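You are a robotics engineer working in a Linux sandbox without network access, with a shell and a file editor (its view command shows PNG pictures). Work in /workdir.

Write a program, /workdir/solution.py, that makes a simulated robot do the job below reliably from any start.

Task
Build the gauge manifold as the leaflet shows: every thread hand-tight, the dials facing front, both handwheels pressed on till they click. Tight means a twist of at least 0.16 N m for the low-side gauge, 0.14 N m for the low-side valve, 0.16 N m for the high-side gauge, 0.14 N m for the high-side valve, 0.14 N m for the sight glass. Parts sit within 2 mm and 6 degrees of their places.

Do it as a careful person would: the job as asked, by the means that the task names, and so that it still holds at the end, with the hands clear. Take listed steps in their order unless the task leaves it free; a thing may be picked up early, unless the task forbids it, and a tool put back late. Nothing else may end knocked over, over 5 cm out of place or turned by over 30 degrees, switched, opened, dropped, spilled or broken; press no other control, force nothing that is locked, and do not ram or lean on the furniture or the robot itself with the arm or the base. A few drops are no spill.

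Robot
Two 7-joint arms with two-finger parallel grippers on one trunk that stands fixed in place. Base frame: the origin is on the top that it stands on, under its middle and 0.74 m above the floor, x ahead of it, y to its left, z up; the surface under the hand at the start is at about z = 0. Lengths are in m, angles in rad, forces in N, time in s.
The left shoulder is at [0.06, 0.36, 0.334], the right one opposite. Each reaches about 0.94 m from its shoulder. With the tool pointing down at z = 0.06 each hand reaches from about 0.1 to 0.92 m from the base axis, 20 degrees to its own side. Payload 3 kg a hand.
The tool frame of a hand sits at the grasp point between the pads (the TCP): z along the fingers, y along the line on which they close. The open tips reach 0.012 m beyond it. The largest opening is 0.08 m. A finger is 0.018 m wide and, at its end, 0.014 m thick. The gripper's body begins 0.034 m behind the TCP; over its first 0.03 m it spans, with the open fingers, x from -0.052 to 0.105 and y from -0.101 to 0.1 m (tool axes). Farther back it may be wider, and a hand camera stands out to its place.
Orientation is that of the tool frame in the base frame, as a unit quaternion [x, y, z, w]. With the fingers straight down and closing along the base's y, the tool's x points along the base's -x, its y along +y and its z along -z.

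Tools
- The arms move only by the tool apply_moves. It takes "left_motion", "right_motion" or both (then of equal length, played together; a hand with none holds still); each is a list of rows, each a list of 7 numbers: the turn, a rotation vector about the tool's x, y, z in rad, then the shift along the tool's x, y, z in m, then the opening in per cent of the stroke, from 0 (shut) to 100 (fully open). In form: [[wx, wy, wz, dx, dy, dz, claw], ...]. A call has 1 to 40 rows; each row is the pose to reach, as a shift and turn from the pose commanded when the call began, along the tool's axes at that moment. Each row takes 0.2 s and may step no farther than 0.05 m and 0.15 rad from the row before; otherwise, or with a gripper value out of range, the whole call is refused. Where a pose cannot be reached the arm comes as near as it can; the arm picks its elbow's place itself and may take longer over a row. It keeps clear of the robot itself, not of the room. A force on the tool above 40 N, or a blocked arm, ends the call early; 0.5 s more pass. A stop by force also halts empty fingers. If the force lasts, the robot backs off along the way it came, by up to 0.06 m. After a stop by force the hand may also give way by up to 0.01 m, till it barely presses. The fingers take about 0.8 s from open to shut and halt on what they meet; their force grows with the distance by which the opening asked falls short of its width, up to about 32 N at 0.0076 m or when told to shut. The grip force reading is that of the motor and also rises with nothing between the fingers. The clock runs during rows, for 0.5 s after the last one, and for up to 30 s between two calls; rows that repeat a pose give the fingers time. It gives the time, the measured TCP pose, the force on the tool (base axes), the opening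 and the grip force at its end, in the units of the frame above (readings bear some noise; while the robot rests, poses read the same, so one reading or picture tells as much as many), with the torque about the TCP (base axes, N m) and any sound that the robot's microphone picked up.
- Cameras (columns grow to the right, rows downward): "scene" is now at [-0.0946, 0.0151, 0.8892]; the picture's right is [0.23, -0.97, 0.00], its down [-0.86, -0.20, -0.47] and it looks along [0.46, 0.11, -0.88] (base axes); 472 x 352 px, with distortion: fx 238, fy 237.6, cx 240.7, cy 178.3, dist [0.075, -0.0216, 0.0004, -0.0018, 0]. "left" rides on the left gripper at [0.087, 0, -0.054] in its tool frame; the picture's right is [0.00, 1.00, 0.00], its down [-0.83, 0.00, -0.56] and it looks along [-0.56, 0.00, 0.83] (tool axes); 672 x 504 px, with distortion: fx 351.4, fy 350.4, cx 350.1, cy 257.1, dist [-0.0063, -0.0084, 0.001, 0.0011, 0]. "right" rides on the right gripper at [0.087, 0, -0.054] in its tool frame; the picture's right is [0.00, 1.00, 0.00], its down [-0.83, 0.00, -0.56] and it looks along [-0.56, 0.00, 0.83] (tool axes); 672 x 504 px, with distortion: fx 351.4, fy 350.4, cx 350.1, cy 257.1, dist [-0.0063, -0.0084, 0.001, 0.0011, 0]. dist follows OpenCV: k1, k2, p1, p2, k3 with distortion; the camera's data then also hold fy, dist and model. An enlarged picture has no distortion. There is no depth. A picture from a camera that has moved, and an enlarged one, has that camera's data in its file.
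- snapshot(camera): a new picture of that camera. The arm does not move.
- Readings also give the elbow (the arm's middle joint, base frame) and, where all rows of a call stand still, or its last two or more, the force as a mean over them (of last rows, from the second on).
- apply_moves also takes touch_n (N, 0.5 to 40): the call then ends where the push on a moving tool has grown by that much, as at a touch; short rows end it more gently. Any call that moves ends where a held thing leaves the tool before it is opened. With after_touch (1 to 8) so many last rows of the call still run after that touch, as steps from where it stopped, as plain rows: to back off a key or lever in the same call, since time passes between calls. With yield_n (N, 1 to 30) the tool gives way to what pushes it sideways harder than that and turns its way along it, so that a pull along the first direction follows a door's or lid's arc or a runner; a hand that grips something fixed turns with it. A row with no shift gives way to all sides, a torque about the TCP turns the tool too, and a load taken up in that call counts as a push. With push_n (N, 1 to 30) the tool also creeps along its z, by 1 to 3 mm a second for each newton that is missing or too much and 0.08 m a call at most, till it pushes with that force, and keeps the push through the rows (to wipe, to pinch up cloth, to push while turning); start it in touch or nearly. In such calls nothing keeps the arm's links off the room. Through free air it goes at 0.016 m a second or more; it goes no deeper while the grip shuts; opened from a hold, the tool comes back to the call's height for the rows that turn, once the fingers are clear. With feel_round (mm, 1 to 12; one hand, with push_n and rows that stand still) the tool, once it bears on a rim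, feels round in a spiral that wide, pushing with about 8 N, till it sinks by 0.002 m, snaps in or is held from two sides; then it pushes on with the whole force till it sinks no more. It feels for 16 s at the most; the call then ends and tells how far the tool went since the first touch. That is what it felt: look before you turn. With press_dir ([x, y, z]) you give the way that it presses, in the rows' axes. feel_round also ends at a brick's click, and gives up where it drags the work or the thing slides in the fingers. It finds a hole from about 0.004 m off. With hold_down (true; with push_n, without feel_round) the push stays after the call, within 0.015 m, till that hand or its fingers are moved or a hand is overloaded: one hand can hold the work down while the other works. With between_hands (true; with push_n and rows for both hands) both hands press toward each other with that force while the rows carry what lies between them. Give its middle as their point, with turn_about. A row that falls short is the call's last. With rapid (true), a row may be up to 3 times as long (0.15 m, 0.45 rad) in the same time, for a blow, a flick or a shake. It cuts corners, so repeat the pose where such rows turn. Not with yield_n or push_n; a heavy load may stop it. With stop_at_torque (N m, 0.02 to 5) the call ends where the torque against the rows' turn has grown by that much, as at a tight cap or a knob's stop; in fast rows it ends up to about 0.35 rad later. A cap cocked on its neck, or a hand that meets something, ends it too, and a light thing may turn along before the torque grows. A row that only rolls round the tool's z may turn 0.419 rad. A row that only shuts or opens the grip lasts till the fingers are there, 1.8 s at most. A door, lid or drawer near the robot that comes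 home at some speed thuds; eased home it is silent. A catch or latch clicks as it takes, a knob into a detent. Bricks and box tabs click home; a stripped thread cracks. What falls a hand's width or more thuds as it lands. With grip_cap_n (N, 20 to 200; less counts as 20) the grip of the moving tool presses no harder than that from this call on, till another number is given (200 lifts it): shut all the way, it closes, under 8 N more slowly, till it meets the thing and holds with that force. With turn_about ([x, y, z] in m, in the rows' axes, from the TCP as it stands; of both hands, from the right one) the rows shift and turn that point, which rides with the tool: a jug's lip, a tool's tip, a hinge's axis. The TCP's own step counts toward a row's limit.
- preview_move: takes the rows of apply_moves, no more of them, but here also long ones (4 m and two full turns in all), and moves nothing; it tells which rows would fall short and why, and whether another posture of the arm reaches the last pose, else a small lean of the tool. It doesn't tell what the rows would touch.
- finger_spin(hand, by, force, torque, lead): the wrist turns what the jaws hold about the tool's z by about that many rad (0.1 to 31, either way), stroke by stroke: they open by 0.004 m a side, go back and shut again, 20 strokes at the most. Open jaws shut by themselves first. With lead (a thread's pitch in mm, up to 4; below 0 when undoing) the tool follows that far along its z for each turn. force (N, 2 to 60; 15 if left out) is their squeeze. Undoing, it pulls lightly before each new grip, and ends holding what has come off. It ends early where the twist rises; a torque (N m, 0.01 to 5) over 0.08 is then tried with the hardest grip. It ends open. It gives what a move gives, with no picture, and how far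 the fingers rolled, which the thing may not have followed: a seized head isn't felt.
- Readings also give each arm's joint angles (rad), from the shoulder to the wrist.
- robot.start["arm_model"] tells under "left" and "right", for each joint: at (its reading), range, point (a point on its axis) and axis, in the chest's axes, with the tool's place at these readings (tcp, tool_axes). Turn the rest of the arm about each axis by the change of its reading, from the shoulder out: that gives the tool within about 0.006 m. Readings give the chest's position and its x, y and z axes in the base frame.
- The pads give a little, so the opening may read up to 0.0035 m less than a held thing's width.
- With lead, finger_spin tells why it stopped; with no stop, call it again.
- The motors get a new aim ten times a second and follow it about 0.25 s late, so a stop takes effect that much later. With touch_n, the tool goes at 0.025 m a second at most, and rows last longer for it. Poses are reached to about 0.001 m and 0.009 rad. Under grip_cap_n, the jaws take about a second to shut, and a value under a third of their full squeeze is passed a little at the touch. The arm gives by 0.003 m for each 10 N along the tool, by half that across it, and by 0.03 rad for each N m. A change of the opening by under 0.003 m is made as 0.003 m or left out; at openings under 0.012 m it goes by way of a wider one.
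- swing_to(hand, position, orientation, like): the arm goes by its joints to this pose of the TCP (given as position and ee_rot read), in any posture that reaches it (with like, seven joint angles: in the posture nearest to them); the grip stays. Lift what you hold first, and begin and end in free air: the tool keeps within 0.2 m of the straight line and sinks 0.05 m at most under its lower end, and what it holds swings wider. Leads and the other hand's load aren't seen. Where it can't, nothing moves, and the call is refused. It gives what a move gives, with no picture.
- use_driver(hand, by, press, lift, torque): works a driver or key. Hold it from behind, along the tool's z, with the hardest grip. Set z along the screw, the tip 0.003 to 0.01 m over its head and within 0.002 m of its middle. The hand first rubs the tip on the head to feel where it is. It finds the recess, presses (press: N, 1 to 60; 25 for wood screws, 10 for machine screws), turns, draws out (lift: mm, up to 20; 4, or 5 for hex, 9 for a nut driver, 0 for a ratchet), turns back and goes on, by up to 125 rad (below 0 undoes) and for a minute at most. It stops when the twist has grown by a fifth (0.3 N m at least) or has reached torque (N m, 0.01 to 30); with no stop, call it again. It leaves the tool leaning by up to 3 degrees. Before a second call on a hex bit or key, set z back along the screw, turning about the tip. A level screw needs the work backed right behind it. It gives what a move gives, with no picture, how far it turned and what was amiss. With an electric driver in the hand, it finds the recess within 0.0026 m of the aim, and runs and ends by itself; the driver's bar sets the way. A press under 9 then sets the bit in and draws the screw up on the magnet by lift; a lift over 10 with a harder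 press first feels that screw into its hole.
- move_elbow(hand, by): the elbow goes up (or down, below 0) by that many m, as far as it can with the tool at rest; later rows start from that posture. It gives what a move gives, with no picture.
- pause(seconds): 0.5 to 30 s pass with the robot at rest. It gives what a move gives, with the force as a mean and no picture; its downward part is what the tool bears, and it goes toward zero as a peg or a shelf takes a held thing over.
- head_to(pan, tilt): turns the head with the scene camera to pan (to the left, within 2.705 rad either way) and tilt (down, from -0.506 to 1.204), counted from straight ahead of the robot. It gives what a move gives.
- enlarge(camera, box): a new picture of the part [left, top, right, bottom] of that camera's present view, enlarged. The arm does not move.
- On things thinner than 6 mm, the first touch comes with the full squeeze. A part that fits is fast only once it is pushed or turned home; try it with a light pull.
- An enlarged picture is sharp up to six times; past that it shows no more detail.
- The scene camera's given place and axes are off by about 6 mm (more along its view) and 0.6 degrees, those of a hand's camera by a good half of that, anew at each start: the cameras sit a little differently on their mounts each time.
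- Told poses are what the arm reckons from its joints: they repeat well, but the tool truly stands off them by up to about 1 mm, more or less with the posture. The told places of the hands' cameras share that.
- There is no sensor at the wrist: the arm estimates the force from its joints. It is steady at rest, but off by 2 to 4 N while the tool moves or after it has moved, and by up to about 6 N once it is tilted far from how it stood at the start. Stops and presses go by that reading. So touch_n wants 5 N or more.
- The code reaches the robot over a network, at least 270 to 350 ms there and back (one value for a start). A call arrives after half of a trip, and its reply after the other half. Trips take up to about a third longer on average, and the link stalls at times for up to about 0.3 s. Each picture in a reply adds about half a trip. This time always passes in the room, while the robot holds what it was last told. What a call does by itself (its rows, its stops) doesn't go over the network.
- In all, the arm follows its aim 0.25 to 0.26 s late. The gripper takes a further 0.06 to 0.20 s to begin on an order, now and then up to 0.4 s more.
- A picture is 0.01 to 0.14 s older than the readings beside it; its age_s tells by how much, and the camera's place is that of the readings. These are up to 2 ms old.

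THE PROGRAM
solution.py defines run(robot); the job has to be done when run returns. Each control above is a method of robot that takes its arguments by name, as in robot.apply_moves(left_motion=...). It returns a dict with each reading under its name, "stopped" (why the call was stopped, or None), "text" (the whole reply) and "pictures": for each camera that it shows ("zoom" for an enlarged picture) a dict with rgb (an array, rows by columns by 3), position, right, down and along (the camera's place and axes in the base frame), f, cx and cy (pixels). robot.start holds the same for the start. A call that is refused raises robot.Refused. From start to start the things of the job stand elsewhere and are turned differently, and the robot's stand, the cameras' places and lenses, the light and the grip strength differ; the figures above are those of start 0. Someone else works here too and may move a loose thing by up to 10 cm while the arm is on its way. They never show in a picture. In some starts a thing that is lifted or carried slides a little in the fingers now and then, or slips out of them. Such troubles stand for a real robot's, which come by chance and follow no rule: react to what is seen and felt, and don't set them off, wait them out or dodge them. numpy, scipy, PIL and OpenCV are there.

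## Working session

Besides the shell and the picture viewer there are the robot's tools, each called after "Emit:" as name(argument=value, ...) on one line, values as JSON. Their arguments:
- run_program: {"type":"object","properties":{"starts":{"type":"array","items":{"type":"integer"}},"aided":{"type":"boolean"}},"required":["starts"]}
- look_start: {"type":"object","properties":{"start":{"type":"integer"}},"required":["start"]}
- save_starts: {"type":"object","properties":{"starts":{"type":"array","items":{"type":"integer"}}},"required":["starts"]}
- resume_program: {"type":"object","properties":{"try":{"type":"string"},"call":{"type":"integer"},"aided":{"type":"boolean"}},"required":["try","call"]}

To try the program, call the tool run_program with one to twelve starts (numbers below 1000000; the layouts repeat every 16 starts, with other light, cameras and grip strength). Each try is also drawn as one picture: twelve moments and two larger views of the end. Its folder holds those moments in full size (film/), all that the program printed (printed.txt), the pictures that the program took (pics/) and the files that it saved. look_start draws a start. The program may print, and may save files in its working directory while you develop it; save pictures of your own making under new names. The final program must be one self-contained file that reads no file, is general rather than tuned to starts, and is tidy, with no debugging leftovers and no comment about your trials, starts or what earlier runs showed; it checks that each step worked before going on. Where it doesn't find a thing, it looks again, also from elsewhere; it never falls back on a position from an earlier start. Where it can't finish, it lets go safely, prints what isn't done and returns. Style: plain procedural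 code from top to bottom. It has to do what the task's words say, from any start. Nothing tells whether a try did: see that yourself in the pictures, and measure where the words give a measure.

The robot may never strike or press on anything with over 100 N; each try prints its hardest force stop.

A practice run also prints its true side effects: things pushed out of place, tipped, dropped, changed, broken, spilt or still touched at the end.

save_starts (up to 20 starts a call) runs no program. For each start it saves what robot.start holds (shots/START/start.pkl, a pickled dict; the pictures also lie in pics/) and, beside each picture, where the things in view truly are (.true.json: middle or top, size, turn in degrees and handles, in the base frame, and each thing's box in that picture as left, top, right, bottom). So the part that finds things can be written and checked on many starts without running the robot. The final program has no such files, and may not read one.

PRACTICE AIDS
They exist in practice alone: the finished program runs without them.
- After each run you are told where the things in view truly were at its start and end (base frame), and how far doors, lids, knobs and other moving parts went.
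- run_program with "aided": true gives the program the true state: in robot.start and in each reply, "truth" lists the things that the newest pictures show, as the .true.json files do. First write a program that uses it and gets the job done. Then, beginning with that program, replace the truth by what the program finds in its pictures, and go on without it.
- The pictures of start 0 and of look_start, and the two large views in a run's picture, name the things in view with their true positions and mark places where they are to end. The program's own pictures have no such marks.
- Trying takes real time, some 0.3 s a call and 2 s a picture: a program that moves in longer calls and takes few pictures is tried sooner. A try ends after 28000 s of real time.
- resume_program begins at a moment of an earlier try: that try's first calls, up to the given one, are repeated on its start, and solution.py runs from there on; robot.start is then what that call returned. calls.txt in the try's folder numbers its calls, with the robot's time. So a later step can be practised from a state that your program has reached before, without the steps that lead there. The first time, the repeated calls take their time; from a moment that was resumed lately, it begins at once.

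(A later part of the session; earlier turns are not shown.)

```bash
cd /workdir && cat sol/c_vision.py
```

```text
# ---------------------------------------------------------------- pictures

def camera_in(picture):
    axes = np.transpose([picture["right"], picture["down"], picture["along"]])
    return frame(picture["position"], Rotation.from_matrix(axes).as_rotvec())


def photograph(camera, points=None, tiles=(1, 1)):
    """An enlarged picture that takes in the points (all of the view if none), joined from so many tiles."""
    lens = S["lens"][camera]
    limit = np.array(lens["rgb"].shape[1::-1])
    low, high = np.zeros(2), limit
    if points is not None:
        local = apply(inv(tool(camera) @ S["mount"][camera] if camera in HANDS else camera_in(lens)), points)
        flat = np.clip(local[:, :2] / np.maximum(local[:, 2:], 0.01), -1, 1)
        pixels = flat * (1 + lens["dist"][0] * (flat ** 2).sum(1, keepdims=True)) * lens["f"] + (lens["cx"], lens["cy"])
        low, high = np.clip(pixels.min(0), 0, limit), np.clip(pixels.max(0), 0, limit)
    size = limit * np.clip(((high - low) / tiles / limit).max() * (1.06 if max(tiles) > 1 else 1), 1 / 6, 1)
    shots = []
    for place in itertools.product(*map(range, tiles)):
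        corner = np.clip(low + (high - low) * (np.array(place) + 0.5) / tiles - size / 2, 0, limit - size)
        shots.append(call("enlarge", camera=camera, box=np.r_[corner, corner + size].astype(int))["pictures"]["zoom"])
    f = shots[0]["f"]
    centre = np.max([np.array([shot["cx"], shot["cy"]]) * f / shot["f"] for shot in shots], 0)
    shifts = [centre - np.array([shot["cx"], shot["cy"]]) * f / shot["f"] for shot in shots]
    rgb = np.zeros(np.r_[np.max(shifts, 0)[::-1] + shots[0]["rgb"].shape[:2], 3].astype(int), np.uint8)
    for shot, shift in zip(shots, shifts):
        cv2.warpAffine(np.ascontiguousarray(shot["rgb"]), np.c_[np.eye(2) * f / shot["f"], shift], rgb.shape[1::-1], rgb,
                       borderMode=cv2.BORDER_TRANSPARENT)
    picture = dict(camera=camera, told=camera_in(shots[0]), f=f, centre=centre, rgb=rgb)
    return dict(picture, hues=hues_in(picture))


def camera_of(picture):
    return picture["told"] @ S["fix"][picture["camera"]]


def project(camera, picture, points):
    local = (points - camera[:3, 3]) @ camera[:3, :3]
    return local[..., :2] / np.maximum(local[..., 2:], 0.01) * picture["f"] + picture["centre"]


def hues_in(picture):
    """How surely each pixel is red, blue or brass, after the greys are made neutral; the base plate's teal is no blue."""
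    image = cv2.GaussianBlur(picture["rgb"].astype(np.float32), (0, 0), 0.7)
    few = image[::4, ::4].reshape(-1, 3)
    greys = few[(np.ptp(few, axis=1) < 0.3 * few.max(1)) & (few.max(1) > 40) & (few.max(1) < 240)]
    gain = np.median(greys.mean(1, keepdims=True) / greys, axis=0) if len(greys) else np.ones(3)
    r, g, b = np.moveaxis(image * np.float32(gain), 2, 0)
    red = np.clip(((r - np.maximum(g, b)) / (r + 12) - 0.25) / 0.16, 0, 1)
    blue = np.clip(((b - np.maximum(r, g)) / (b + 12) - 0.17) / 0.16, 0, 1)
    brass = np.clip(((np.minimum(r, g) - b) / (np.maximum(r, g) + 12) - 0.13) / 0.1, 0, 1)
    if "bench" in S:
        plate = cv2.fillConvexPoly(np.zeros_like(blue), outline(camera_of(picture), picture, corners_of(placed(S["bench"], MANIFOLD[:1]))), 1)
        teal = np.clip((cv2.GaussianBlur(g - r, (0, 0), 1) / np.maximum(cv2.GaussianBlur(b - r, (0, 0), 1), 1) - 0.35) / 0.05, 0, 1)
        blue *= 1 - teal * cv2.dilate(plate, np.ones((9, 9)))
    return dict(red=red, blue=blue, brass=brass * (1 - red))


def outline(camera, picture, points):
    """The convex hull, in pixels, of a solid's corners; what lies behind the camera is cut off."""
    depth = (points - camera[:3, 3]) @ camera[:3, 2] - 0.03
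    ahead, behind = depth > 0, depth <= 0
    share = depth[ahead, None] / (depth[ahead, None] - depth[behind])
    cuts = points[ahead, None] + share[..., None] * (points[behind] - points[ahead, None])
    pixels = project(camera, picture, np.vstack([points[ahead], cuts.reshape(-1, 3)]))
    return cv2.convexHull(np.int32(np.round(pixels))) if len(pixels) else np.full((1, 1, 2), -9)


# ---------------------------------------------------------------- finding the bench and the leaflet

def rims(tops, holes):
    """Points on the rims of rectangles and holes, each with the level direction that leads off the top."""
    points, outward = [], []
    for x0, x1, y0, y1, z in tops:
        corners = np.array([(x0, y0, z), (x1, y0, z), (x1, y1, z), (x0, y1, z), (x0, y0, z)])
        for a, b in zip(corners, corners[1:]):
            for share in np.linspace(0.15, 0.85, 12 if norm(b - a) > 0.1 else 4):
                points.append(a + share * (b - a))
                outward.append(np.cross(b - a, Z) / norm(b - a))
    for x, y, z, radius in holes:
        for spoke in about(Z, np.arange(0, 360, 30))[:, :3, 0]:
            points.append((x, y, z) + radius * spoke)
            outward.append(-spoke)
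    return np.array(points), np.array(outward)


def best_contrast(picture, poses, points, outward):
    """Of many poses, the one at which the picture is most surely brighter inside the given rim than outside."""
    light = cv2.GaussianBlur(np.log(picture["rgb"][..., :2].mean(2, dtype=np.float32) + 10), (0, 0), 1)
    scores = []
    for some in np.array_split(poses, len(poses) // 4000 + 1):
        inner, outer = (cv2.remap(light, np.float32(project(camera_of(picture), picture, apply(some, points + offset * outward))),
                                  None, cv2.INTER_LINEAR, borderMode=cv2.BORDER_REPLICATE) for offset in (-0.0035, 0.0035))
        scores.append(np.clip(inner - outer, -0.25, 0.25).mean(1) / 0.25)
    scores = np.concatenate(scores)
    return poses[scores.argmax()], scores.max()


def grid(xs, ys, yaws=(0,)):
    x, y, yaw = np.reshape(np.meshgrid(xs, ys, yaws), (3, -1))
    return frame(np.c_[x, y, 0 * x], np.outer(np.radians(yaw), Z))


def find_bench(picture, poses):
    pose, score = best_contrast(picture, poses, *rims(TOPS[1:], HOLES))
    return pose if score > 0.3 else None


def find_leaflet(picture):
    up = about(Y, 29)[:3, 2]
    points = [Y * y for y in np.linspace(-0.2, 0.2, 20)] + [Y * side * 0.21 + up * z for side in (-1, 1) for z in np.linspace(0.01, 0.1, 8)]
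    poses = S["bench"] @ grid(np.arange(0.08, 0.24, 0.003), np.arange(-0.15, 0.15, 0.004), np.arange(-12, 12.1, 1))
    pose, score = best_contrast(picture, poses, np.array(points), np.array([-up] * 20 + [-Y] * 8 + [Y] * 8))
    return pose if score > 0.5 else None


def edges_near(picture, bench, reach):
    """Where the picture shows the bench's rims, sought so many pixels across each: pixels, normals, which were found."""
    if "smooth" not in picture:
        picture["smooth"] = np.sqrt(gaussian_filter(picture["rgb"].astype(float), (0.7, 0.7, 0)) + 5)
    points, outward = rims(TOPS, HOLES)
    pixels = project(camera_of(picture), picture, apply(bench, points))
    ahead = project(camera_of(picture), picture, apply(bench, points + 1e-4 * np.cross(Z, outward))) - pixels
    normals = ahead[:, ::-1] * (1, -1) / norm(ahead, axis=1)[:, None]
    steps = np.arange(-reach - 0.5, reach + 0.51, 0.25)
    line = pixels[:, None] + steps[:, None] * normals[:, None]
    values = np.stack([map_coordinates(picture["smooth"][..., c], line.T[::-1], order=1, mode="nearest").T for c in range(3)], 2)
    slope, steps = norm(values[:, 4:] - values[:, :-4], axis=2), steps[2:-2]
    peak = (slope * np.exp(-(steps / reach) ** 2 / 2)).argmax(1)
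    height = slope[np.arange(len(slope)), peak]
    weight = np.maximum(slope - 0.7 * height[:, None], 0) * (np.abs(steps - steps[peak, None]) < 1.6)
    offset = (weight * steps).sum(1) / (weight.sum(1) + 1e-9)
    inside = (pixels > 5).all(1) & (pixels < np.array(picture["rgb"].shape[1::-1]) - 5).all(1)
    return pixels + offset[:, None] * normals, normals, inside & (height > 0.3)


def align_cameras(pictures):
    """Fits the bench's pose and each camera's seat on its mount to the rims in the pictures; returns the misfit in pixels."""
    cameras = sorted({picture["camera"] for picture in pictures})
    spread = np.r_[0.05, 0.05, 0.0005, np.concatenate([np.repeat([0.002, 0.004], 3) * (1 if c in HANDS else 2) for c in cameras])]
    points, rough, values = rims(TOPS, HOLES)[0], S["bench"], np.zeros(len(spread))
    nearby = np.arange(-0.03, 0.0301, 0.0015)
    guesses = [best_contrast(picture, rough @ grid(nearby, nearby), *rims(TOPS[1:], HOLES))[0] for picture in pictures]

    def misfit(values, edges, tolerance):
        S["bench"] = rough @ frame((*values[:2], 0), Z * values[2])
        S["fix"].update({camera: frame(*values[3 + 6 * i:9 + 6 * i].reshape(2, 3)) for i, camera in enumerate(cameras)})
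        seen = apply(S["bench"], points)
        misses = np.concatenate([((project(camera_of(picture), picture, seen) - pixels) * normals).sum(1)[found]
                                 for picture, (pixels, normals, found) in zip(pictures, edges)])
        return np.r_[np.sign(misses) * tolerance * np.sqrt(np.log1p((misses / tolerance) ** 2)), values / spread]

    for reach, tolerances in ((4, (30, 3, 1)), (4, (1,)), (3, (0.7,)), (2, (0.5,)), (2, (0.5,))):
        edges = [edges_near(picture, guess, reach) for picture, guess in zip(pictures, guesses)]
        for tolerance in tolerances:
            values = least_squares(misfit, values, args=(edges, tolerance), x_scale=1e-3).x
        left_over = misfit(values, edges, 30)
        guesses = [S["bench"]] * len(pictures)
    return np.median(np.abs(left_over))


# ---------------------------------------------------------------- fitting a part's shape to pictures

def trusted(camera, picture, shape, name, points):
    """For a part's colour and for brass: how far each pixel counts, as other things may hide it or share that colour."""
    trust = np.ones((2,) + shape, np.float32)
    for pose, half, corners, is_round, paint in things(name):
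        local = apply(inv(pose), points)
        touch = np.clip(local, -half, half)
        if is_round:
            touch[:, :2] = local[:, :2] * np.minimum(1, half[0] / (norm(local[:, :2], axis=1)[:, None] + 1e-9))
        hides = (((apply(inv(pose), camera[None, :3, 3]) - touch) * (local - touch)).sum(1) < 0).any()
        likely = {PARTS[name][1]: [0, 1], "brass": [1, 0], "teal": [0.5, 1], "mirror": [0.3, 0.3], "any": [0.3, 0.3]}
        weights = [0, 0] if hides and paint != "any" else likely.get(paint)
        if weights:
            mask, polygon = np.zeros(shape, np.uint8), outline(camera, picture, apply(pose, corners))
            cv2.fillConvexPoly(mask, polygon, 1)
            cv2.polylines(mask, [polygon], True, 1, 3)
            if paint == "mirror" and not hides:
                cv2.fillConvexPoly(mask, outline(camera, picture, apply(pose, corners[1::2])), 0)
            trust[:, mask > 0] = np.minimum(trust[:, mask > 0], np.float32(weights)[:, None])
    return trust


def cut_out(picture, name, pose, span, pixels):
    """A square piece of a picture, span metres wide, as a camera aimed at the part would see it."""
    camera, points = camera_of(picture), visible_middles(name, pose)
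    ray = heart_of(name, pose) - camera[:3, 3]
    side = np.cross(camera[:3, 1], ray)
    aimed = camera.copy()
    aimed[:3, :3] = np.transpose([v / norm(v) for v in (side, np.cross(ray, side), ray)])
    piece = dict(camera=aimed, f=pixels * norm(ray) / span, centre=np.full(2, (pixels - 1) / 2))
    fine = (np.arange(3 * pixels) - (3 * pixels - 1) / 2) / 3 / piece["f"]
    source = np.float32(project(camera, picture, apply(aimed, np.dstack(np.meshgrid(fine, fine, 1)))))
    colour, brass, inside = (cv2.resize(cv2.remap(layer, source, None, cv2.INTER_LINEAR), (pixels, pixels), interpolation=cv2.INTER_AREA)
                             for layer in (picture["hues"][PARTS[name][1]], picture["hues"]["brass"], np.float32(picture["rgb"].any(2))))
    piece["seen"] = np.stack([colour * (PARTS[name][1] != "brass"), brass])
    piece["trust"] = trusted(aimed, piece, (pixels, pixels), name, points) * (inside > 0.99)
    piece["grid"] = np.float32(np.vstack([np.indices((pixels, pixels))[::-1].reshape(2, -1), np.ones(pixels ** 2)]))
    return piece


def heart_of(name, pose):
    """The middle of the part's length."""
    return pose[:3, 3] + pose[:3, 2] * corners_of(kind_of(name)["shape"])[:, 2].max() / 2


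def floor_under(name, pose):
    """The height below which a part that stands in a hole is hidden."""
    for x, y, z, _ in HOLES:
        foot = (inv(S["bench"]) @ pose)[:3, 3] - (x, y, z)
        if tilt_of(pose) < 15 and norm(foot[:2]) < 0.013 and -0.014 < foot[2] < 0:
            return z + S["bench"][2, 3]
    return -1


def visible_middles(name, pose):
    middles = apply(pose, np.array([solid[0][:3, 3] for solid in kind_of(name)["shape"]]))
    middles[:, 2] = np.maximum(middles[:, 2], floor_under(name, pose) + 0.004)
    return middles


def draw(piece, name, pose, floor=-1):
    """The part's colour and brass as the piece would show them."""
    camera, image = piece["camera"], np.zeros((2, piece["grid"].shape[1]), np.float32)
    for place, _, corners, _, paint in sorted(placed(pose, kind_of(name)["shape"]), key=lambda s: -norm(s[0][:3, 3] - camera[:3, 3])):
        points = apply(place, corners)
        points[:, 2] = np.maximum(points[:, 2], floor)
        hull = cv2.convexHull(np.float32(project(camera, piece, points)))[:, 0]
        normals = (np.roll(hull, -1, 0) - hull)[:, ::-1] * np.float32([1, -1])
        normals /= norm(normals, axis=1)[:, None] + 1e-9
        cover = np.clip(0.5 - (np.c_[normals, -(normals * hull).sum(1)] @ piece["grid"]).max(0), 0, 1)
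        image += cover * (np.float32([[paint == "colour"], [paint == "brass"]]) - image)
    return image.reshape(piece["seen"].shape)


def likeness(piece, name, pose):
    """From 0 to 1: how well the piece agrees with the part in that pose, in and just round its outline."""
    model = draw(piece, name, pose, floor_under(name, pose))
    near = cv2.dilate(model.max(0), np.ones((9, 9))) * np.maximum(piece["trust"], 0.4 * model if S["held"] else 0)
    hidden = max(0.3 * model.sum() - (model * near).sum(), 0)
    return 1 - ((near * np.abs(model - piece["seen"])).sum() + hidden) / ((near * (model + piece["seen"])).sum() + hidden + 1e-6)


def refine(name, pose, pictures, spread, axes=np.eye(3)):
    """Shifts and turns a pose till the part fits the pictures; returns it and its likeness in each picture.

    The spread tells how far it is expected to be off: along the axes in metres, then round them in radians.
    """
    size, heart, floor = kind_of(name)["size"], heart_of(name, pose), floor_under(name, pose)
    pieces = [cut_out(picture, name, pose, 1.15 * size, 80) for picture in pictures]
    units = np.r_[np.full(3, size / 150), np.full(3, 0.02)]

    def posed(values):
        return frame(heart + axes @ values[:3], axes @ values[3:]) @ frame(-heart) @ pose

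    def misfit(values, blur):
        layers = [layer for piece in pieces for layer in piece["trust"] * (draw(piece, name, posed(values), floor) - piece["seen"])]
        return np.concatenate([np.sqrt(blur) * cv2.GaussianBlur(layer, (0, 0), blur)[::2, ::2].ravel() for layer in layers] + [values / spread])

    values = np.zeros(6)
    for blur in (5, 2.5, 1.2):
        now = misfit(values, blur)
        for _ in range(6):
            slopes = np.transpose([misfit(values + unit, blur) - now for unit in np.diag(units)])
            step = -np.linalg.solve(slopes.T @ slopes + 1e-3 * np.eye(6), slopes.T @ now)
            trials = [(values + share * step * units, misfit(values + share * step * units, blur)) for share in (0.5, 1, 2)]
            best, then = min(trials, key=lambda trial: trial[1] @ trial[1])
            gained = 1 - (then @ then) / (now @ now + 1e-9)
            if gained > 0:
                values, now = best, then
            if gained < 0.01:
                break
    return posed(values), [likeness(piece, name, posed(values)) for piece in pieces]


def mismatches(name, near, pictures, poses):
    """How badly each pose explains all that the pictures show near the part; brass counts most, and so does reaching into the bench."""
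    pieces = [cut_out(picture, name, near, 1.1 * kind_of(name)["size"] + 0.025, 80) for picture in pictures]
    corners, solid, totals = corners_of(kind_of(name)["shape"]), placed(S["bench"], MANIFOLD + RACKS + ROOM[:1]), []
    for pose in poses:
        floor = floor_under(name, pose)
        lacks = [(draw(piece, name, pose, floor) - piece["seen"], piece["trust"]) for piece in pieces]
        wrong = sum(np.maximum(-trust * lack, (0.3 + 0.2 * trust) * lack).sum((1, 2)) for lack, trust in lacks)
        totals.append(wrong @ (1, 3) + 2e4 * max(-0.003 - gap(apply(pose, corners), solid).min(), 0) * (floor < 0))
    return np.array(totals)


def swivelled(name, pose, pictures):
    """A gauge's pose, turned about its dial's axis till its stem fits the pictures best."""
    angles = np.arange(-180, 180, 6)
    poses = pose @ DIAL @ about(Z, angles) @ inv(DIAL)
    return poses[np.argmin(mismatches(name, pose, pictures, poses) + 0.12 * np.abs(angles))]


def lying(name, pose):
    """The pose raised or lowered till the part touches the table."""
    return along(Z, S["bench"][2, 3] - apply(pose, corners_of(kind_of(name)["shape"]))[:, 2].min()) @ pose


def resting_turns(name):
    """The ways in which a part can be turned when it lies on the bare table."""
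    return [about(Z, yaw) @ rest for rest in kind_of(name)["rests"]
            for yaw in ((0, 30) if abs(rest[2, 2]) > 0.99 and PARTS[name][0] != "gauge" else range(0, 360, 15))]


def any_turns(name):
    """Turns spread evenly over all the ways in which a part may lean on other things."""
    spins = range(0, 360, 30) if PARTS[name][0] == "gauge" else [0]
    return [about(Z, 137.5 * i) @ about(Y, np.degrees(np.arccos(height))) @ about(Z, spin)
            for i, height in enumerate(np.linspace(-0.99, 0.99, 80)) for spin in spins]


def guess_poses(name, near, pictures, slack, turns):
    """The likeliest poses with one of these turns within slack of a pose, going by the pictures."""
    kind, heart = kind_of(name), heart_of(name, near)
    pieces = [cut_out(picture, name, near, kind["size"] + 2 * slack, 64) for picture in pictures]
    shift = int(64 * slack / (kind["size"] + 2 * slack))
    gains = [np.pad(np.dstack(piece["trust"] * (2 * piece["seen"] - 1)), ((shift, shift), (shift, shift), (0, 0))) for piece in pieces]
    guesses = []
    for turn in turns:
        pose = frame(heart - heart_of(name, turn)) @ turn
        weight = np.outer(Z, Z) * 0.02
        pull, score = weight @ heart_of(name, lying(name, pose)), 0
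        for piece, gain in zip(pieces, gains):
            match = cv2.matchTemplate(gain, np.dstack(draw(piece, name, pose)), cv2.TM_CCORR)
            _, peak, _, place = cv2.minMaxLoc(match)
            ray = piece["camera"][:3, :3] @ np.r_[np.array(place) - shift, piece["f"]]
            across = np.eye(3) - np.outer(ray, ray) / (ray @ ray)
            weight, pull, score = weight + across, pull + across @ piece["camera"][:3, 3], score + peak
        guesses.append((score, frame(np.linalg.solve(weight, pull) - heart) @ pose))
    chosen = []
    for _, pose in sorted(guesses, key=lambda guess: -guess[0]):
        if len(chosen) < 4 and all(norm(turn_of(inv(pose) @ taken)) > 0.5 for taken in chosen):
            chosen.append(pose)
    return chosen


def best_fit(name, guesses, pictures, spread, axes=np.eye(3)):
    """The pose in which the part fits the pictures best, and its likeness; the first guess wins a near tie."""
    poses, scores = zip(*(refine(name, guess, pictures, spread, axes) for guess in guesses))
    best = np.argmax(np.mean(scores, 1) + 0.012 * (np.arange(len(poses)) == 0))
    return poses[best], np.mean(scores[best])


def measure(name, near, pictures):
    """A part's pose from pictures of two sides, and its likeness in each; it stands straight unless they show that it leans."""
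    spread = [0.01] * 3 + [0.3] * 3
    pose = best_fit(name, guess_poses(name, near, pictures, 0.02, resting_turns(name)) + [near], pictures, spread)[0]
    poses = [refine(name, guess, pictures, spread)[0] for guess in [pose] + guess_poses(name, pose, pictures, 0.025, any_turns(name))]
    if PARTS[name][0] == "gauge":
        poses[1:] = [refine(name, swivelled(name, guess, pictures), pictures, spread)[0] for guess in poses]
    pose = poses[np.argmin(mismatches(name, pose, pictures, poses) * np.r_[0.85, np.ones(len(poses) - 1)])]
    pose, scores = refine(name, pose, pictures, [0.005] * 3 + [0.15] * 3)
    if tilt_of(pose) < 15:
        middle = DIAL[:3, 3] if PARTS[name][0] == "gauge" else heart_of(name, np.eye(4))
        straight = frame(apply(pose, middle[None])[0], np.radians(yaw_of(pose)) * Z) @ frame(-middle)
        straight, likenesses = refine(name, straight, pictures, [0.005] * 3 + [0.001, 0.001, 0.15])
        if np.mean(likenesses) > np.mean(scores) - 0.025:
            return straight, likenesses
    return pose, scores


def spot(name, picture):
    """Seeks a part anywhere on the table in one picture; returns (likeness, pose) of the candidates, the best first."""
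    camera, kind = camera_of(picture), kind_of(name)
    trust = trusted(camera, picture, picture["rgb"].shape[:2], name, camera[None, :3, 3]) == 1
    colour = picture["hues"][PARTS[name][1]] * trust[0] * (PARTS[name][1] != "brass")
    marked = np.uint8((colour > 0.5) | (picture["hues"]["brass"] * trust[1] > 0.5))
    count, labels, stats, centres = cv2.connectedComponentsWithStats(cv2.morphologyEx(marked, cv2.MORPH_CLOSE, np.ones((5, 5))))
    found = []
    for blob in range(1, count):
        ray = camera[:3, :3] @ np.r_[(centres[blob] - picture["centre"]) / picture["f"], 1]
        depth = (0.015 - camera[2, 3]) / min(ray[2], -0.01)
        point = camera[:3, 3] + depth * ray
        x, y, _ = apply(inv(S["bench"]), point[None])[0]
        area = (depth / picture["f"]) ** 2 * (stats[blob, 4] if PARTS[name][1] == "brass" else colour[labels == blob].sum())
        if area > 0.03 * kind["size"] ** 2 and -0.42 < x < 0.38 and abs(y) < 0.62:
            guesses = guess_poses(name, frame(point - heart_of(name, np.eye(4))), [picture], max(0.012, 0.5 * np.sqrt(area)), resting_turns(name))
            pose, score = best_fit(name, guesses, [picture], [0.01, 0.01, 0.001, 0.04, 0.04, 0.3])
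            for mouth in racks(name):
                if tilt_of(pose) < 15 and norm(pose[:2, 3] - mouth[:2, 3]) < 0.014:
                    pose = frame(mouth[:3, 3] - 0.01 * Z, np.radians(yaw_of(pose)) * Z)
            found.append((score, pose))
    return sorted(found, key=lambda candidate: -candidate[0])
```

```bash
cd /workdir && cat sol/d_look.py sol/e_plan.py
```

```text
# ---------------------------------------------------------------- looking for things

def viewpoints(hand, points, distances, name=None):
    """Postures from which the hand's camera looks at the points of a part: (cost, posture, direction of view), the best first.

    A gauge is not looked at edge on, as that shows neither its dial nor its stem.
    """
    mount, solids = S["mount"][hand] @ S["fix"][hand], obstacles(name)
    tools = np.array([frame(points.mean(0)) @ about(Z, yaw) @ about(Y, 180 + lean) @ frame(-mount[:3, 3] - distance * mount[:3, 2])
                      for yaw in range(0, 360, 30) for lean in (-18, 0, 18) for distance in distances])
    cameras = tools @ mount
    sights = points + np.linspace(0.02, 1, 50)[:, None, None, None] * (cameras[:, None, :3, 3] - points)
    hidden = (gap(sights, solids).min(0) < 0).mean(1)
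    angles, costs = postures(hand, tools[:, None], solids)
    costs += 6 * hidden + 3 * norm(cameras[:, :3, 3] - points.mean(0), axis=1) + S["doubt"] * S["dice"].random(len(costs))
    if name and PARTS[name][0] == "gauge":
        costs += 8 * np.maximum(0.6 - np.abs(cameras[:, :3, 2] @ S["at"][name][:3, 0]), 0)
    costs[clearance(tools, hand_balls(0.08), obstacles()) < 0.03] = np.inf
    return [(costs[i], angles[i], cameras[i, :3, 2]) for i in np.argsort(costs) if np.isfinite(costs[i])]


def differing(views, count):
    """The best views that are at least 35 degrees apart."""
    chosen = []
    for view in views:
        if len(chosen) < count and all(view[2] @ taken[2] < np.cos(np.radians(35)) for taken in chosen):
            chosen.append(view)
    return chosen


def pictures_from(hand, views, points=None):
    park(other(hand))
    pictures = []
    for _, posture, _ in views:
        travel(hand, posture)
        pictures.append(photograph(hand, points))
    return pictures


def overview():
    """The work area as the scene camera sees it, with the arms out of the way."""
    for hand in HANDS:
        park(hand)
    return photograph("scene", np.array([(x, y, 0) for x in (0.0, 0.62) for y in (-0.42, 0.56)]), (3, 2))


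def set_up():
    """Finds the bench and the leaflet, aligns all three cameras on the bench, and notes where the parts lie."""
    scene = overview()
    bench = find_bench(scene, grid(np.arange(0.15, 0.5, 0.003), np.arange(-0.25, 0.35, 0.003)))
    if bench is None:
        raise Setback("the manifold is not to be seen")
    S["bench"] = bench
    S["leaflet"] = find_leaflet(scene)
    if S["leaflet"] is None:
        S["leaflet"] = bench @ along(X, 0.15)
    take_stock(scene)
    pictures = []
    for hand in HANDS:
        views = []
        for y, distance in ((0.12, 0.25), (0, 0.25), (-0.12, 0.25), (0, 0.36)):
            target = apply(bench, np.array([(0, y + side * 0.07, TOP + 0.005) for side in (-1, 0, 1)]))
            views = differing(views[-2:] + viewpoints(hand, target, [distance]), len(views[-2:]) + 1)
            pictures += pictures_from(hand, views[-1:])
    if align_cameras(pictures + [scene]) > 0.7:
        raise Setback("the cameras could not be aligned on the manifold")
    leaflet = find_leaflet(scene)
    if leaflet is not None:
        S["leaflet"] = leaflet
    S["at"].clear()
    take_stock(scene)


def take_stock(picture):
    """Notes where the picture shows the loose parts, the large ones first."""
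    for name in sorted(PARTS, key=lambda name: ("gauge", "wheel", "valve", "glass").index(PARTS[name][0])):
        if name not in S["views"]:
            found = spot(name, picture)
            if found and found[0][0] > 0.55:
                S["at"][name] = found[0][1]


def look_closely(name):
    """Measures a part's pose from two sides; tells whether it is there."""
    near = S["at"][name]
    heart, size = heart_of(name, near), kind_of(name)["size"]
    points = visible_middles(name, near) + 0.003 * Z
    offers = [(hand, differing(viewpoints(hand, points, [0.2 + size / 3, 0.33], name), 2)) for hand in HANDS]
    hand, views = min(offers, key=lambda offer: sum(view[0] for view in offer[1]) + 50 * (2 - len(offer[1])) + (offer[0] in S["parked"]))
    if not views:
        return False
    pictures = pictures_from(hand, views, around(heart, size / 2 + 0.025))
    pose, scores = measure(name, near, pictures)
    if min(scores) < 0.5 or np.mean(scores) < 0.75:
        return False
    S["at"][name], S["views"][name] = pose, pictures
    return True


def search_pictures():
    """The overview first, then the work area piece by piece through the hands' cameras."""
    yield overview()
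    for x, y in ((0.08, 0), (0.05, 0.28), (0.05, -0.25), (-0.13, 0.15), (-0.13, -0.2), (0.2, 0.42), (0.24, -0.26)):
        target = apply(S["bench"], np.array([(x, y, 0.02)]))
        offers = [(view, hand) for hand in HANDS for view in viewpoints(hand, target, [0.33, 0.42])[:1]]
        if offers:
            view, hand = min(offers, key=lambda offer: offer[0][0])
            yield pictures_from(hand, [view])[0]


def locate(name):
    """Makes sure of a part's pose, and searches for it if it is not where it was last seen."""
    if name in S["views"] or name in S["at"] and look_closely(name):
        return
    S["at"].pop(name, None)
    for picture in search_pictures():
        if picture["camera"] == "scene":
            take_stock(picture)
        for score, pose in spot(name, picture)[:2]:
            if score > 0.4:
                S["at"][name] = pose
                if look_closely(name):
                    return
        S["at"].pop(name, None)
    raise Setback("it is not to be found")


def glance(hand, name, pose, spread, axes=np.eye(3)):
    """One picture of a part from where the hand is: the part's pose, its likeness and the picture."""
    picture = photograph(hand, around(heart_of(name, pose), kind_of(name)["size"] / 2 + 0.012))
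    guesses = pose @ about(Z, [0, 20, -20] if PARTS[name][0] == "valve" else [0])
    if PARTS[name][0] == "gauge" and S["held"]:
        guesses = [along(Z, -slide) @ pose for slide in (0, 0.007, 0.014, 0.021)]
        guesses += [swivelled(name, guess, [picture]) for guess in guesses]
    return *best_fit(name, guesses, [picture], spread, axes), picture


def stands_in(name, mouth):
    """Whether the part stands in that hole, or on that stem."""
    pose = inv(mouth) @ S["at"][name]
    return tilt_of(pose) < 14 and norm(pose[:2, 3]) < 0.004 and -0.015 < pose[2, 3] < -0.002


def confirm(hand, name, pose):
    """Checks that a part which was just let go is where it was put."""
    S["at"][name] = pose
    S["views"].pop(name, None)
    seen, score, picture = glance(hand, name, pose, [0.0005, 0.0005, 0.004, 0.02, 0.02, 0.2])
    if score > 0.7 and norm(seen[:2, 3] - pose[:2, 3]) < 0.003:
        S["at"][name], S["views"][name] = seen, [picture]
    locate(name)


# ---------------------------------------------------------------- choosing grips and places

def make_grips(kind):
    """Tool poses in the part's frame, each with the width between the pads, the opening to come with, and a cost.

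    A rough grip does not hold the part square and serves only to move it about the table.
    """
    tilts, rows = range(-180, 180, 10), []
    if kind == "gauge":
        for slant, spin, tilt, back in itertools.product((-60, -50, -35, -20, 0, 20, 35, 50, 60), (0, 180), tilts, (0.004, 0.007, 0.012, 0.017)):
            if back < 0.008 + 0.0095 * abs(np.sin(np.radians(tilt))):
                cost = 0.4 + abs(slant) / 50 + 100 * max(back - 0.007, 0)
                rows += [(DIAL[2, 3], slant, spin, 0, tilt, back, 0.063, 0.08 - less, cost + 80 * less) for less in (0, 0.008)]
        rows += [(DIAL[2, 3], 0, spin, 0, tilt, back, 0.026, 0.044, 0) for spin in (90, 270) for tilt in tilts for back in (0.012, 0.02)]
    for (low, high, across, cost), shift, tilt, back in itertools.product(KINDS[kind]["bands"], (0, -0.008, 0.008), tilts, (0.004, 0.0075)):
        height, skews = (low + high) / 2 + shift, (0, -12, 12) if cost == shift == 0 else (0,)
        x, _, z = apply(inv(along(Z, height) @ about(Y, 180 + tilt) @ along(Z, -back)), np.outer(np.linspace(low, high, 20), Z)).T
        bearing = np.mean((np.abs(x) < 0.0085) & (np.abs(z) < 0.0105)) * (high - low)
        if bearing > 0.004:
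            cost += 20 * back + 60 * abs(shift) + 200 * max(0.009 - bearing, 0)
            rows += [(height, 0, spin, skew, tilt, back, across, across + 0.015 - less, cost + 80 * less + abs(skew) / 10)
                     for spin in range(0, 360, 90 if kind == "gauge" else 10) for skew in skews for less in (0, 0.007)]
    if kind == "valve":
        rows += [(0.021, 0, 0, skew, tilt, 0.005, 0.042, 0.056, 2) for skew in (-90, 90) for tilt in tilts]
    height, slant, spin, skew, tilt, back, across, opening, cost = np.transpose(rows)
    poses = along(Z, height) @ about(X, slant) @ about(Z, spin) @ about(X, skew) @ about(Y, 180 + tilt) @ along(Z, -back)
    free = np.isfinite(crowding(poses, opening, KINDS[kind]["shape"]) + crowding(poses, across + 0.007, KINDS[kind]["shape"]))
    return dict(pose=poses[free], across=across[free], opening=opening[free], cost=cost[free], rough=skew[free] != 0)


def crowding(tools, openings, solids, least=0.0008):
    """A cost for the hand's nearness to the solids; infinite where it would come closer than the least gap."""
    costs = np.zeros(len(tools))
    for opening in np.unique(openings):
        balls, these = hand_balls(opening), openings == opening
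        gaps = gap(apply(tools[these], balls[:, :3]), solids) - balls[:, 3]
        fingers, palm = gaps[:, :2 * len(FINGER)].min(1), gaps[:, 2 * len(FINGER):].min(1)
        costs[these] = np.where(gaps.min(1) < least, np.inf, 120 * np.maximum(0.006 - fingers, 0) + 120 * np.maximum(0.012 - palm, 0))
    return costs


def way_cost(tools, openings, solids, rise):
    """The cost of bringing the hand to each pose along its fingers, and of its rising from there."""
    room, costs = placed(S["bench"], ROOM), np.zeros(len(tools))
    checks = [(tools, room, 0.0008, 0.3), (tools, solids, 0.0008, 1)]
    checks += [(poses, solids + room, least, 0.5) for poses, least in ((tools @ along(Z, -0.025), 0.002), (rise @ tools, 0.004), (tools @ HOVER, 0.008))]
    for poses, near, least, weight in checks:
        live = np.isfinite(costs)
        costs[live] += weight * crowding(poses[live], openings[live], near, least)
    return costs


def lean_cost(downward, most=72):
    lean = np.degrees(np.arccos(np.clip(downward, -1, 1)))
    return np.where(lean > most, np.inf, 0.6 * (lean / 45) ** 2)


def cheapest(costs, count):
    order = np.argsort(costs, axis=None)[:count]
    return np.unravel_index(order[np.isfinite(costs.ravel()[order])], costs.shape)


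def levelled(name, pose):
    """The pose of a round part that is not upright, turned about its own axis till its y is level."""
    if PARTS[name][0] == "gauge" or abs(pose[2, 2]) > 0.95:
        return pose
    return pose @ about(Z, np.degrees(np.arctan2(-pose[2, 1], -pose[2, 0])))


def chosen(table, which):
    return {key: column[which] for key, column in table.items()}


def alike(poses):
    """Groups of the poses that differ only by a shift along the table and a turn about the vertical."""
    groups = np.unique(poses[:, 2].round(4), axis=0, return_inverse=True)[1].ravel()
    return [np.flatnonzero(groups == group) for group in range(groups.max() + 1)]


def place_costs(name, grips, places):
    """For each grip and place: the place's own cost and that of the hand's lean there."""
    goals = places["pose"]
    loose = [solid for part, pose in S["at"].items() if part != name and part not in S["done"] for solid in placed(pose, kind_of(part)["shape"])]
    taken = gap(apply(goals, corners_of(kind_of(name)["shape"])), loose).min(1) < 0.002
    costs = lean_cost(-grips["pose"][:, :3, 2] @ goals[:, 2, :3].T, places["lean"]) + places["cost"] + S["doubt"] * S["dice"].random(len(goals))
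    for these in alike(goals):
        costs[np.ix_(np.isinf(crowding(goals[these[0]] @ grips["pose"], grips["opening"], ROOM[:1])), these)] = np.inf
    return np.where(taken | np.outer(grips["rough"], places["square"]), np.inf, costs)


def try_reach(name, hand, grips, poses, costs, count, rise):
    """Tries the cheapest pairs of a grip and a pose of the part: their grips, poses, whole costs and postures."""
    g, p = cheapest(costs + 2 * S["dice"].random(costs.shape), 12 * count)
    tools = poses[p] @ grips["pose"][g]
    totals = costs[g, p] + way_cost(tools, grips["opening"][g], things(name), rise)
    best = cheapest(totals + S["dice"].random(len(totals)), count)[0]
    ends = (tools[best] @ HOVER, rise @ tools[best])
    angles, extra = postures(hand, np.stack((tools[best],) + (ends[::-1] if rise is LIFT else ends), 1), obstacles())
    return g[best], p[best], totals[best] + extra, angles


def plan(name, start, places):
    """The best hand, grip and place to take a part from the start pose to; None if there is none.

    Without a start, the part is in the hand already. A round part on its head can be tipped over toward any side.
    """
    held, goals, dice = S["held"], places["pose"], S["dice"]
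    grips = S["grips"][PARTS[name][0]] if start is not None else {key: np.array([value]) for key, value in held["grip"].items()}
    on_head = start is not None and start[2, 2] < -0.95 and PARTS[name][0] != "gauge"
    grips = chosen(grips, np.tile(np.arange(len(grips["cost"])), 12 if on_head else 1))
    costs = grips["cost"] + S["doubt"] * dice.random(len(grips["cost"]))
    if start is not None:
        picks = levelled(name, start) @ about(Z, dice.uniform(0, 360, len(costs)) if on_head else 0) @ grips["pose"]
        costs += lean_cost(-picks[:, 2, 2])
        live = np.isfinite(costs)
        costs[live] += way_cost(picks[live], grips["opening"][live], things(name), LIFT)
        live = np.isfinite(costs)
        grips, picks, costs = chosen(grips, live), picks[live], costs[live]
    costs = costs[:, None] + place_costs(name, grips, places)
    jobs, untried = [], costs.min(1)
    for batch in range(7):
        some = cheapest(untried + batch * dice.random(len(untried)), 40)[0]
        untried[some] = np.inf
        for hand in HANDS if start is not None else [held["hand"]]:
            reach = norm(goals[:, :2, 3] - S["arm"][hand]["points"][0, :2], axis=1)
            total = costs[some] + 10 * np.maximum(np.abs(reach - 0.5) - 0.15, 0) + 0.5 * (hand in S["parked"]) + S["doubt"] * dice.random()
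            if start is not None:
                pick_postures, extra = postures(hand, np.stack([picks[some], LIFT @ picks[some], picks[some] @ HOVER], 1), obstacles())
                total += extra[:, None]
            for g, p, cost, posture in zip(*try_reach(name, hand, chosen(grips, some), goals, total, 100, ABOVE)):
                jobs.append(dict(cost=cost, hand=hand, grip=chosen(grips, some[g]), put=posture, goal=goals[p], depth=places["depth"][p]))
                if start is not None:
                    jobs[-1].update(posture=pick_postures[g], start=picks[some[g]])
        if any(job["cost"] < places["cost"].min() + 3 + 2 * batch for job in jobs):
            break
    return min((job for job in jobs if np.isfinite(job["cost"])), key=lambda job: job["cost"], default=None)


def onward_costs(name, poses, places):
    """For each of many poses, what it would cost to take the part from there to one of the places."""
    results = np.full(len(poses), np.inf)
    for these in alike(poses):
        grips = S["grips"][PARTS[name][0]]
        picks = poses[these[0]] @ grips["pose"]
        costs = grips["cost"] + lean_cost(-picks[:, 2, 2]) + crowding(picks, grips["opening"], ROOM[:1])
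        grips, costs = chosen(grips, np.isfinite(costs)), costs[np.isfinite(costs)]
        costs = costs[:, None] + place_costs(name, grips, places)
        for hand in HANDS:
            g, _, totals, _ = try_reach(name, hand, grips, places["pose"], costs, 200, ABOVE)
            order = np.argsort(totals)
            best = order[np.sort(np.unique(g[order], return_index=True)[1])[:5]]
            _, p, totals, _ = try_reach(name, hand, chosen(grips, g[best]), poses[these], np.tile(totals[best, None], len(these)), 300, LIFT)
            np.minimum.at(results, these[p], totals)
    return results


def places_in(name, mouths, yaws=range(0, 360, 15), lean=72):
    """The part's poses part way into these holes."""
    depth = min(kind_of(name)["sink"], 0.006)
    poses = np.array([mouth @ frame(-depth * Z, np.radians(yaw) * Z) for mouth in mouths for yaw in yaws])
    return dict(pose=poses, cost=np.zeros(len(poses)), depth=np.full(len(poses), depth),
                lean=np.full(len(poses), lean), square=np.full(len(poses), True))


def spare_places(name):
    """The part's poses in the racks and on free patches of the table, the roomiest and handiest at the least cost.

    As a last resort it is put down leaning as it does now, and left to settle.
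    """
    kind, held = kind_of(name), S["held"]
    rests = [(rest, 2 * min(rank, 2), rank > 0) for rank, rest in enumerate(kind["rests"]) if tilt_of(rest) < 120]
    now = tool(held["hand"]) @ held["pose"] if held else levelled(name, S["at"].get(name, kind["rests"][0]))
    if all(now[2, :3] @ rest[2, :3] < 0.97 for rest, _, _ in rests):
        rests.append((now, 5, False))
    points = (S["bench"] @ grid(np.arange(-0.22, 0.13, 0.015), np.arange(-0.3, 0.5, 0.015)))[:, :3, 3]
    room = np.minimum(gap(points + 0.01 * Z, things(name)) - kind["size"] / 2, points[:, 0] - 0.12)
    patches = []
    for i in np.argsort(-np.minimum(room, 0.06) + 0.1 * norm(points - S["bench"][:3, 3], axis=1)):
        if room[i] > 0.008 and len(patches) < 16 and all(norm(points[i] - points[j]) > 0.075 for j in patches):
            patches.append(i)
    rows = []
    for i, yaw, (rest, cost, square) in itertools.product(patches, range(0, 360, 30), rests):
        pose = about(Z, yaw) @ rest
        cost += 20 * max(0.06 - room[i], 0) + 6 * max(norm(points[i] - S["bench"][:3, 3]) - 0.25, 0)
        rows.append((lying(name, frame(points[i] - heart_of(name, pose)) @ pose), cost, 0, 72, square))
    places = dict(zip(("pose", "cost", "depth", "lean", "square"), map(np.array, zip(*rows))))
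    if racks(name):
        in_racks = places_in(name, racks(name))
        places = {key: np.concatenate([places[key], in_racks[key]]) for key in places}
    if name in S["at"]:
        places["cost"][norm(places["pose"][:, :3, 3] - S["at"][name][:3, 3], axis=1) < 0.05] = np.inf
    return places


def plan_over(name, height, opening, sweeps):
    """A hand, a posture and a tool pose straight over the part's place from which the tool can roll by one of the sweeps; or None."""
    tools = S["bench"] @ frame(PARTS[name][2][:2] + (height,)) @ about(Y, 180) @ about(Z, np.arange(0, 360, 15))
    crowd = way_cost(tools, np.full(len(tools), opening), things(name), ABOVE)
    offers = []
    for rank, sweep in enumerate(sweeps):
        costs = np.max([np.roll(crowd, -k) for k in range(sweep // 15 + 1)], 0) + 0.4 * rank
        chains = np.stack([tools @ about(Z, sweep * share) for share in (0.5, 1, 0.5, 0)] + [tools @ HOVER], 1)
        for hand in HANDS:
            angles, extra = postures(hand, chains, obstacles(name))
            total = costs + extra + 0.5 * (hand in S["parked"]) + S["doubt"] * S["dice"].random(len(costs))
            offers.append((total.min(), hand, angles[total.argmin()], tools[total.argmin()], np.radians(sweep)))
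    best = min(offers, key=lambda offer: offer[0])
    return best[1:] if np.isfinite(best[0]) else None


def plan_push(name):
    """A hand, a posture and the tool's first and last pose to shove a part into the open with shut fingers; or None."""
    dice, count = S["dice"], 12000
    own, shut = placed(S["at"][name], kind_of(name)["shape"]), np.zeros(count)
    ways, leans = about(Z, dice.uniform(0, 360, count))[:, :3, 0], dice.uniform(-50, 30, count)
    tips = max(own, key=lambda solid: solid[1].prod())[0][:3, 3] - 0.09 * ways + Z * dice.uniform(-0.012, 0.002, (count, 1))
    tools = frame(tips) @ about(Z, dice.uniform(0, 360, count)) @ about(Y, 180 + leans) @ along(Z, -0.012)
    for _ in range(4):
        tools = frame(ways * (clearance(tools, hand_balls(0)[:2 * len(FINGER)], own) - 0.004)[:, None]) @ tools
    shifts = ways * dice.uniform(0.03, 0.09, (count, 1))
    rooms = gap(corners_of(own)[::5] + np.linspace(0, 1, 7)[:, None, None, None] * shifts[:, None], things(name)).min(2)
    costs = 600 * (rooms[0] - rooms.min(0)) + 150 * np.maximum(0.035 - rooms[-1], 0) + (leans / 45) ** 2
    costs += way_cost(tools, shut, things(), ABOVE)
    for share in (0.2, 0.4, 0.6, 0.8, 1):
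        live = np.isfinite(costs)
        costs[live] += 0.3 * crowding(frame(share * shifts[live]) @ tools[live], shut[live], obstacles(name))
    best = cheapest(costs, 80)[0]
    ends, jobs = frame(shifts[best]) @ tools[best], []
    for hand in HANDS:
        angles, extra = postures(hand, np.stack([ends, tools[best], tools[best] @ HOVER], 1), obstacles())
        jobs += [dict(cost=cost, hand=hand, posture=posture, start=start, end=end)
                 for cost, posture, start, end in zip(costs[best] + extra, angles, tools[best], ends) if cost < 12]
    return min(jobs, key=lambda job: job["cost"], default=None)
```

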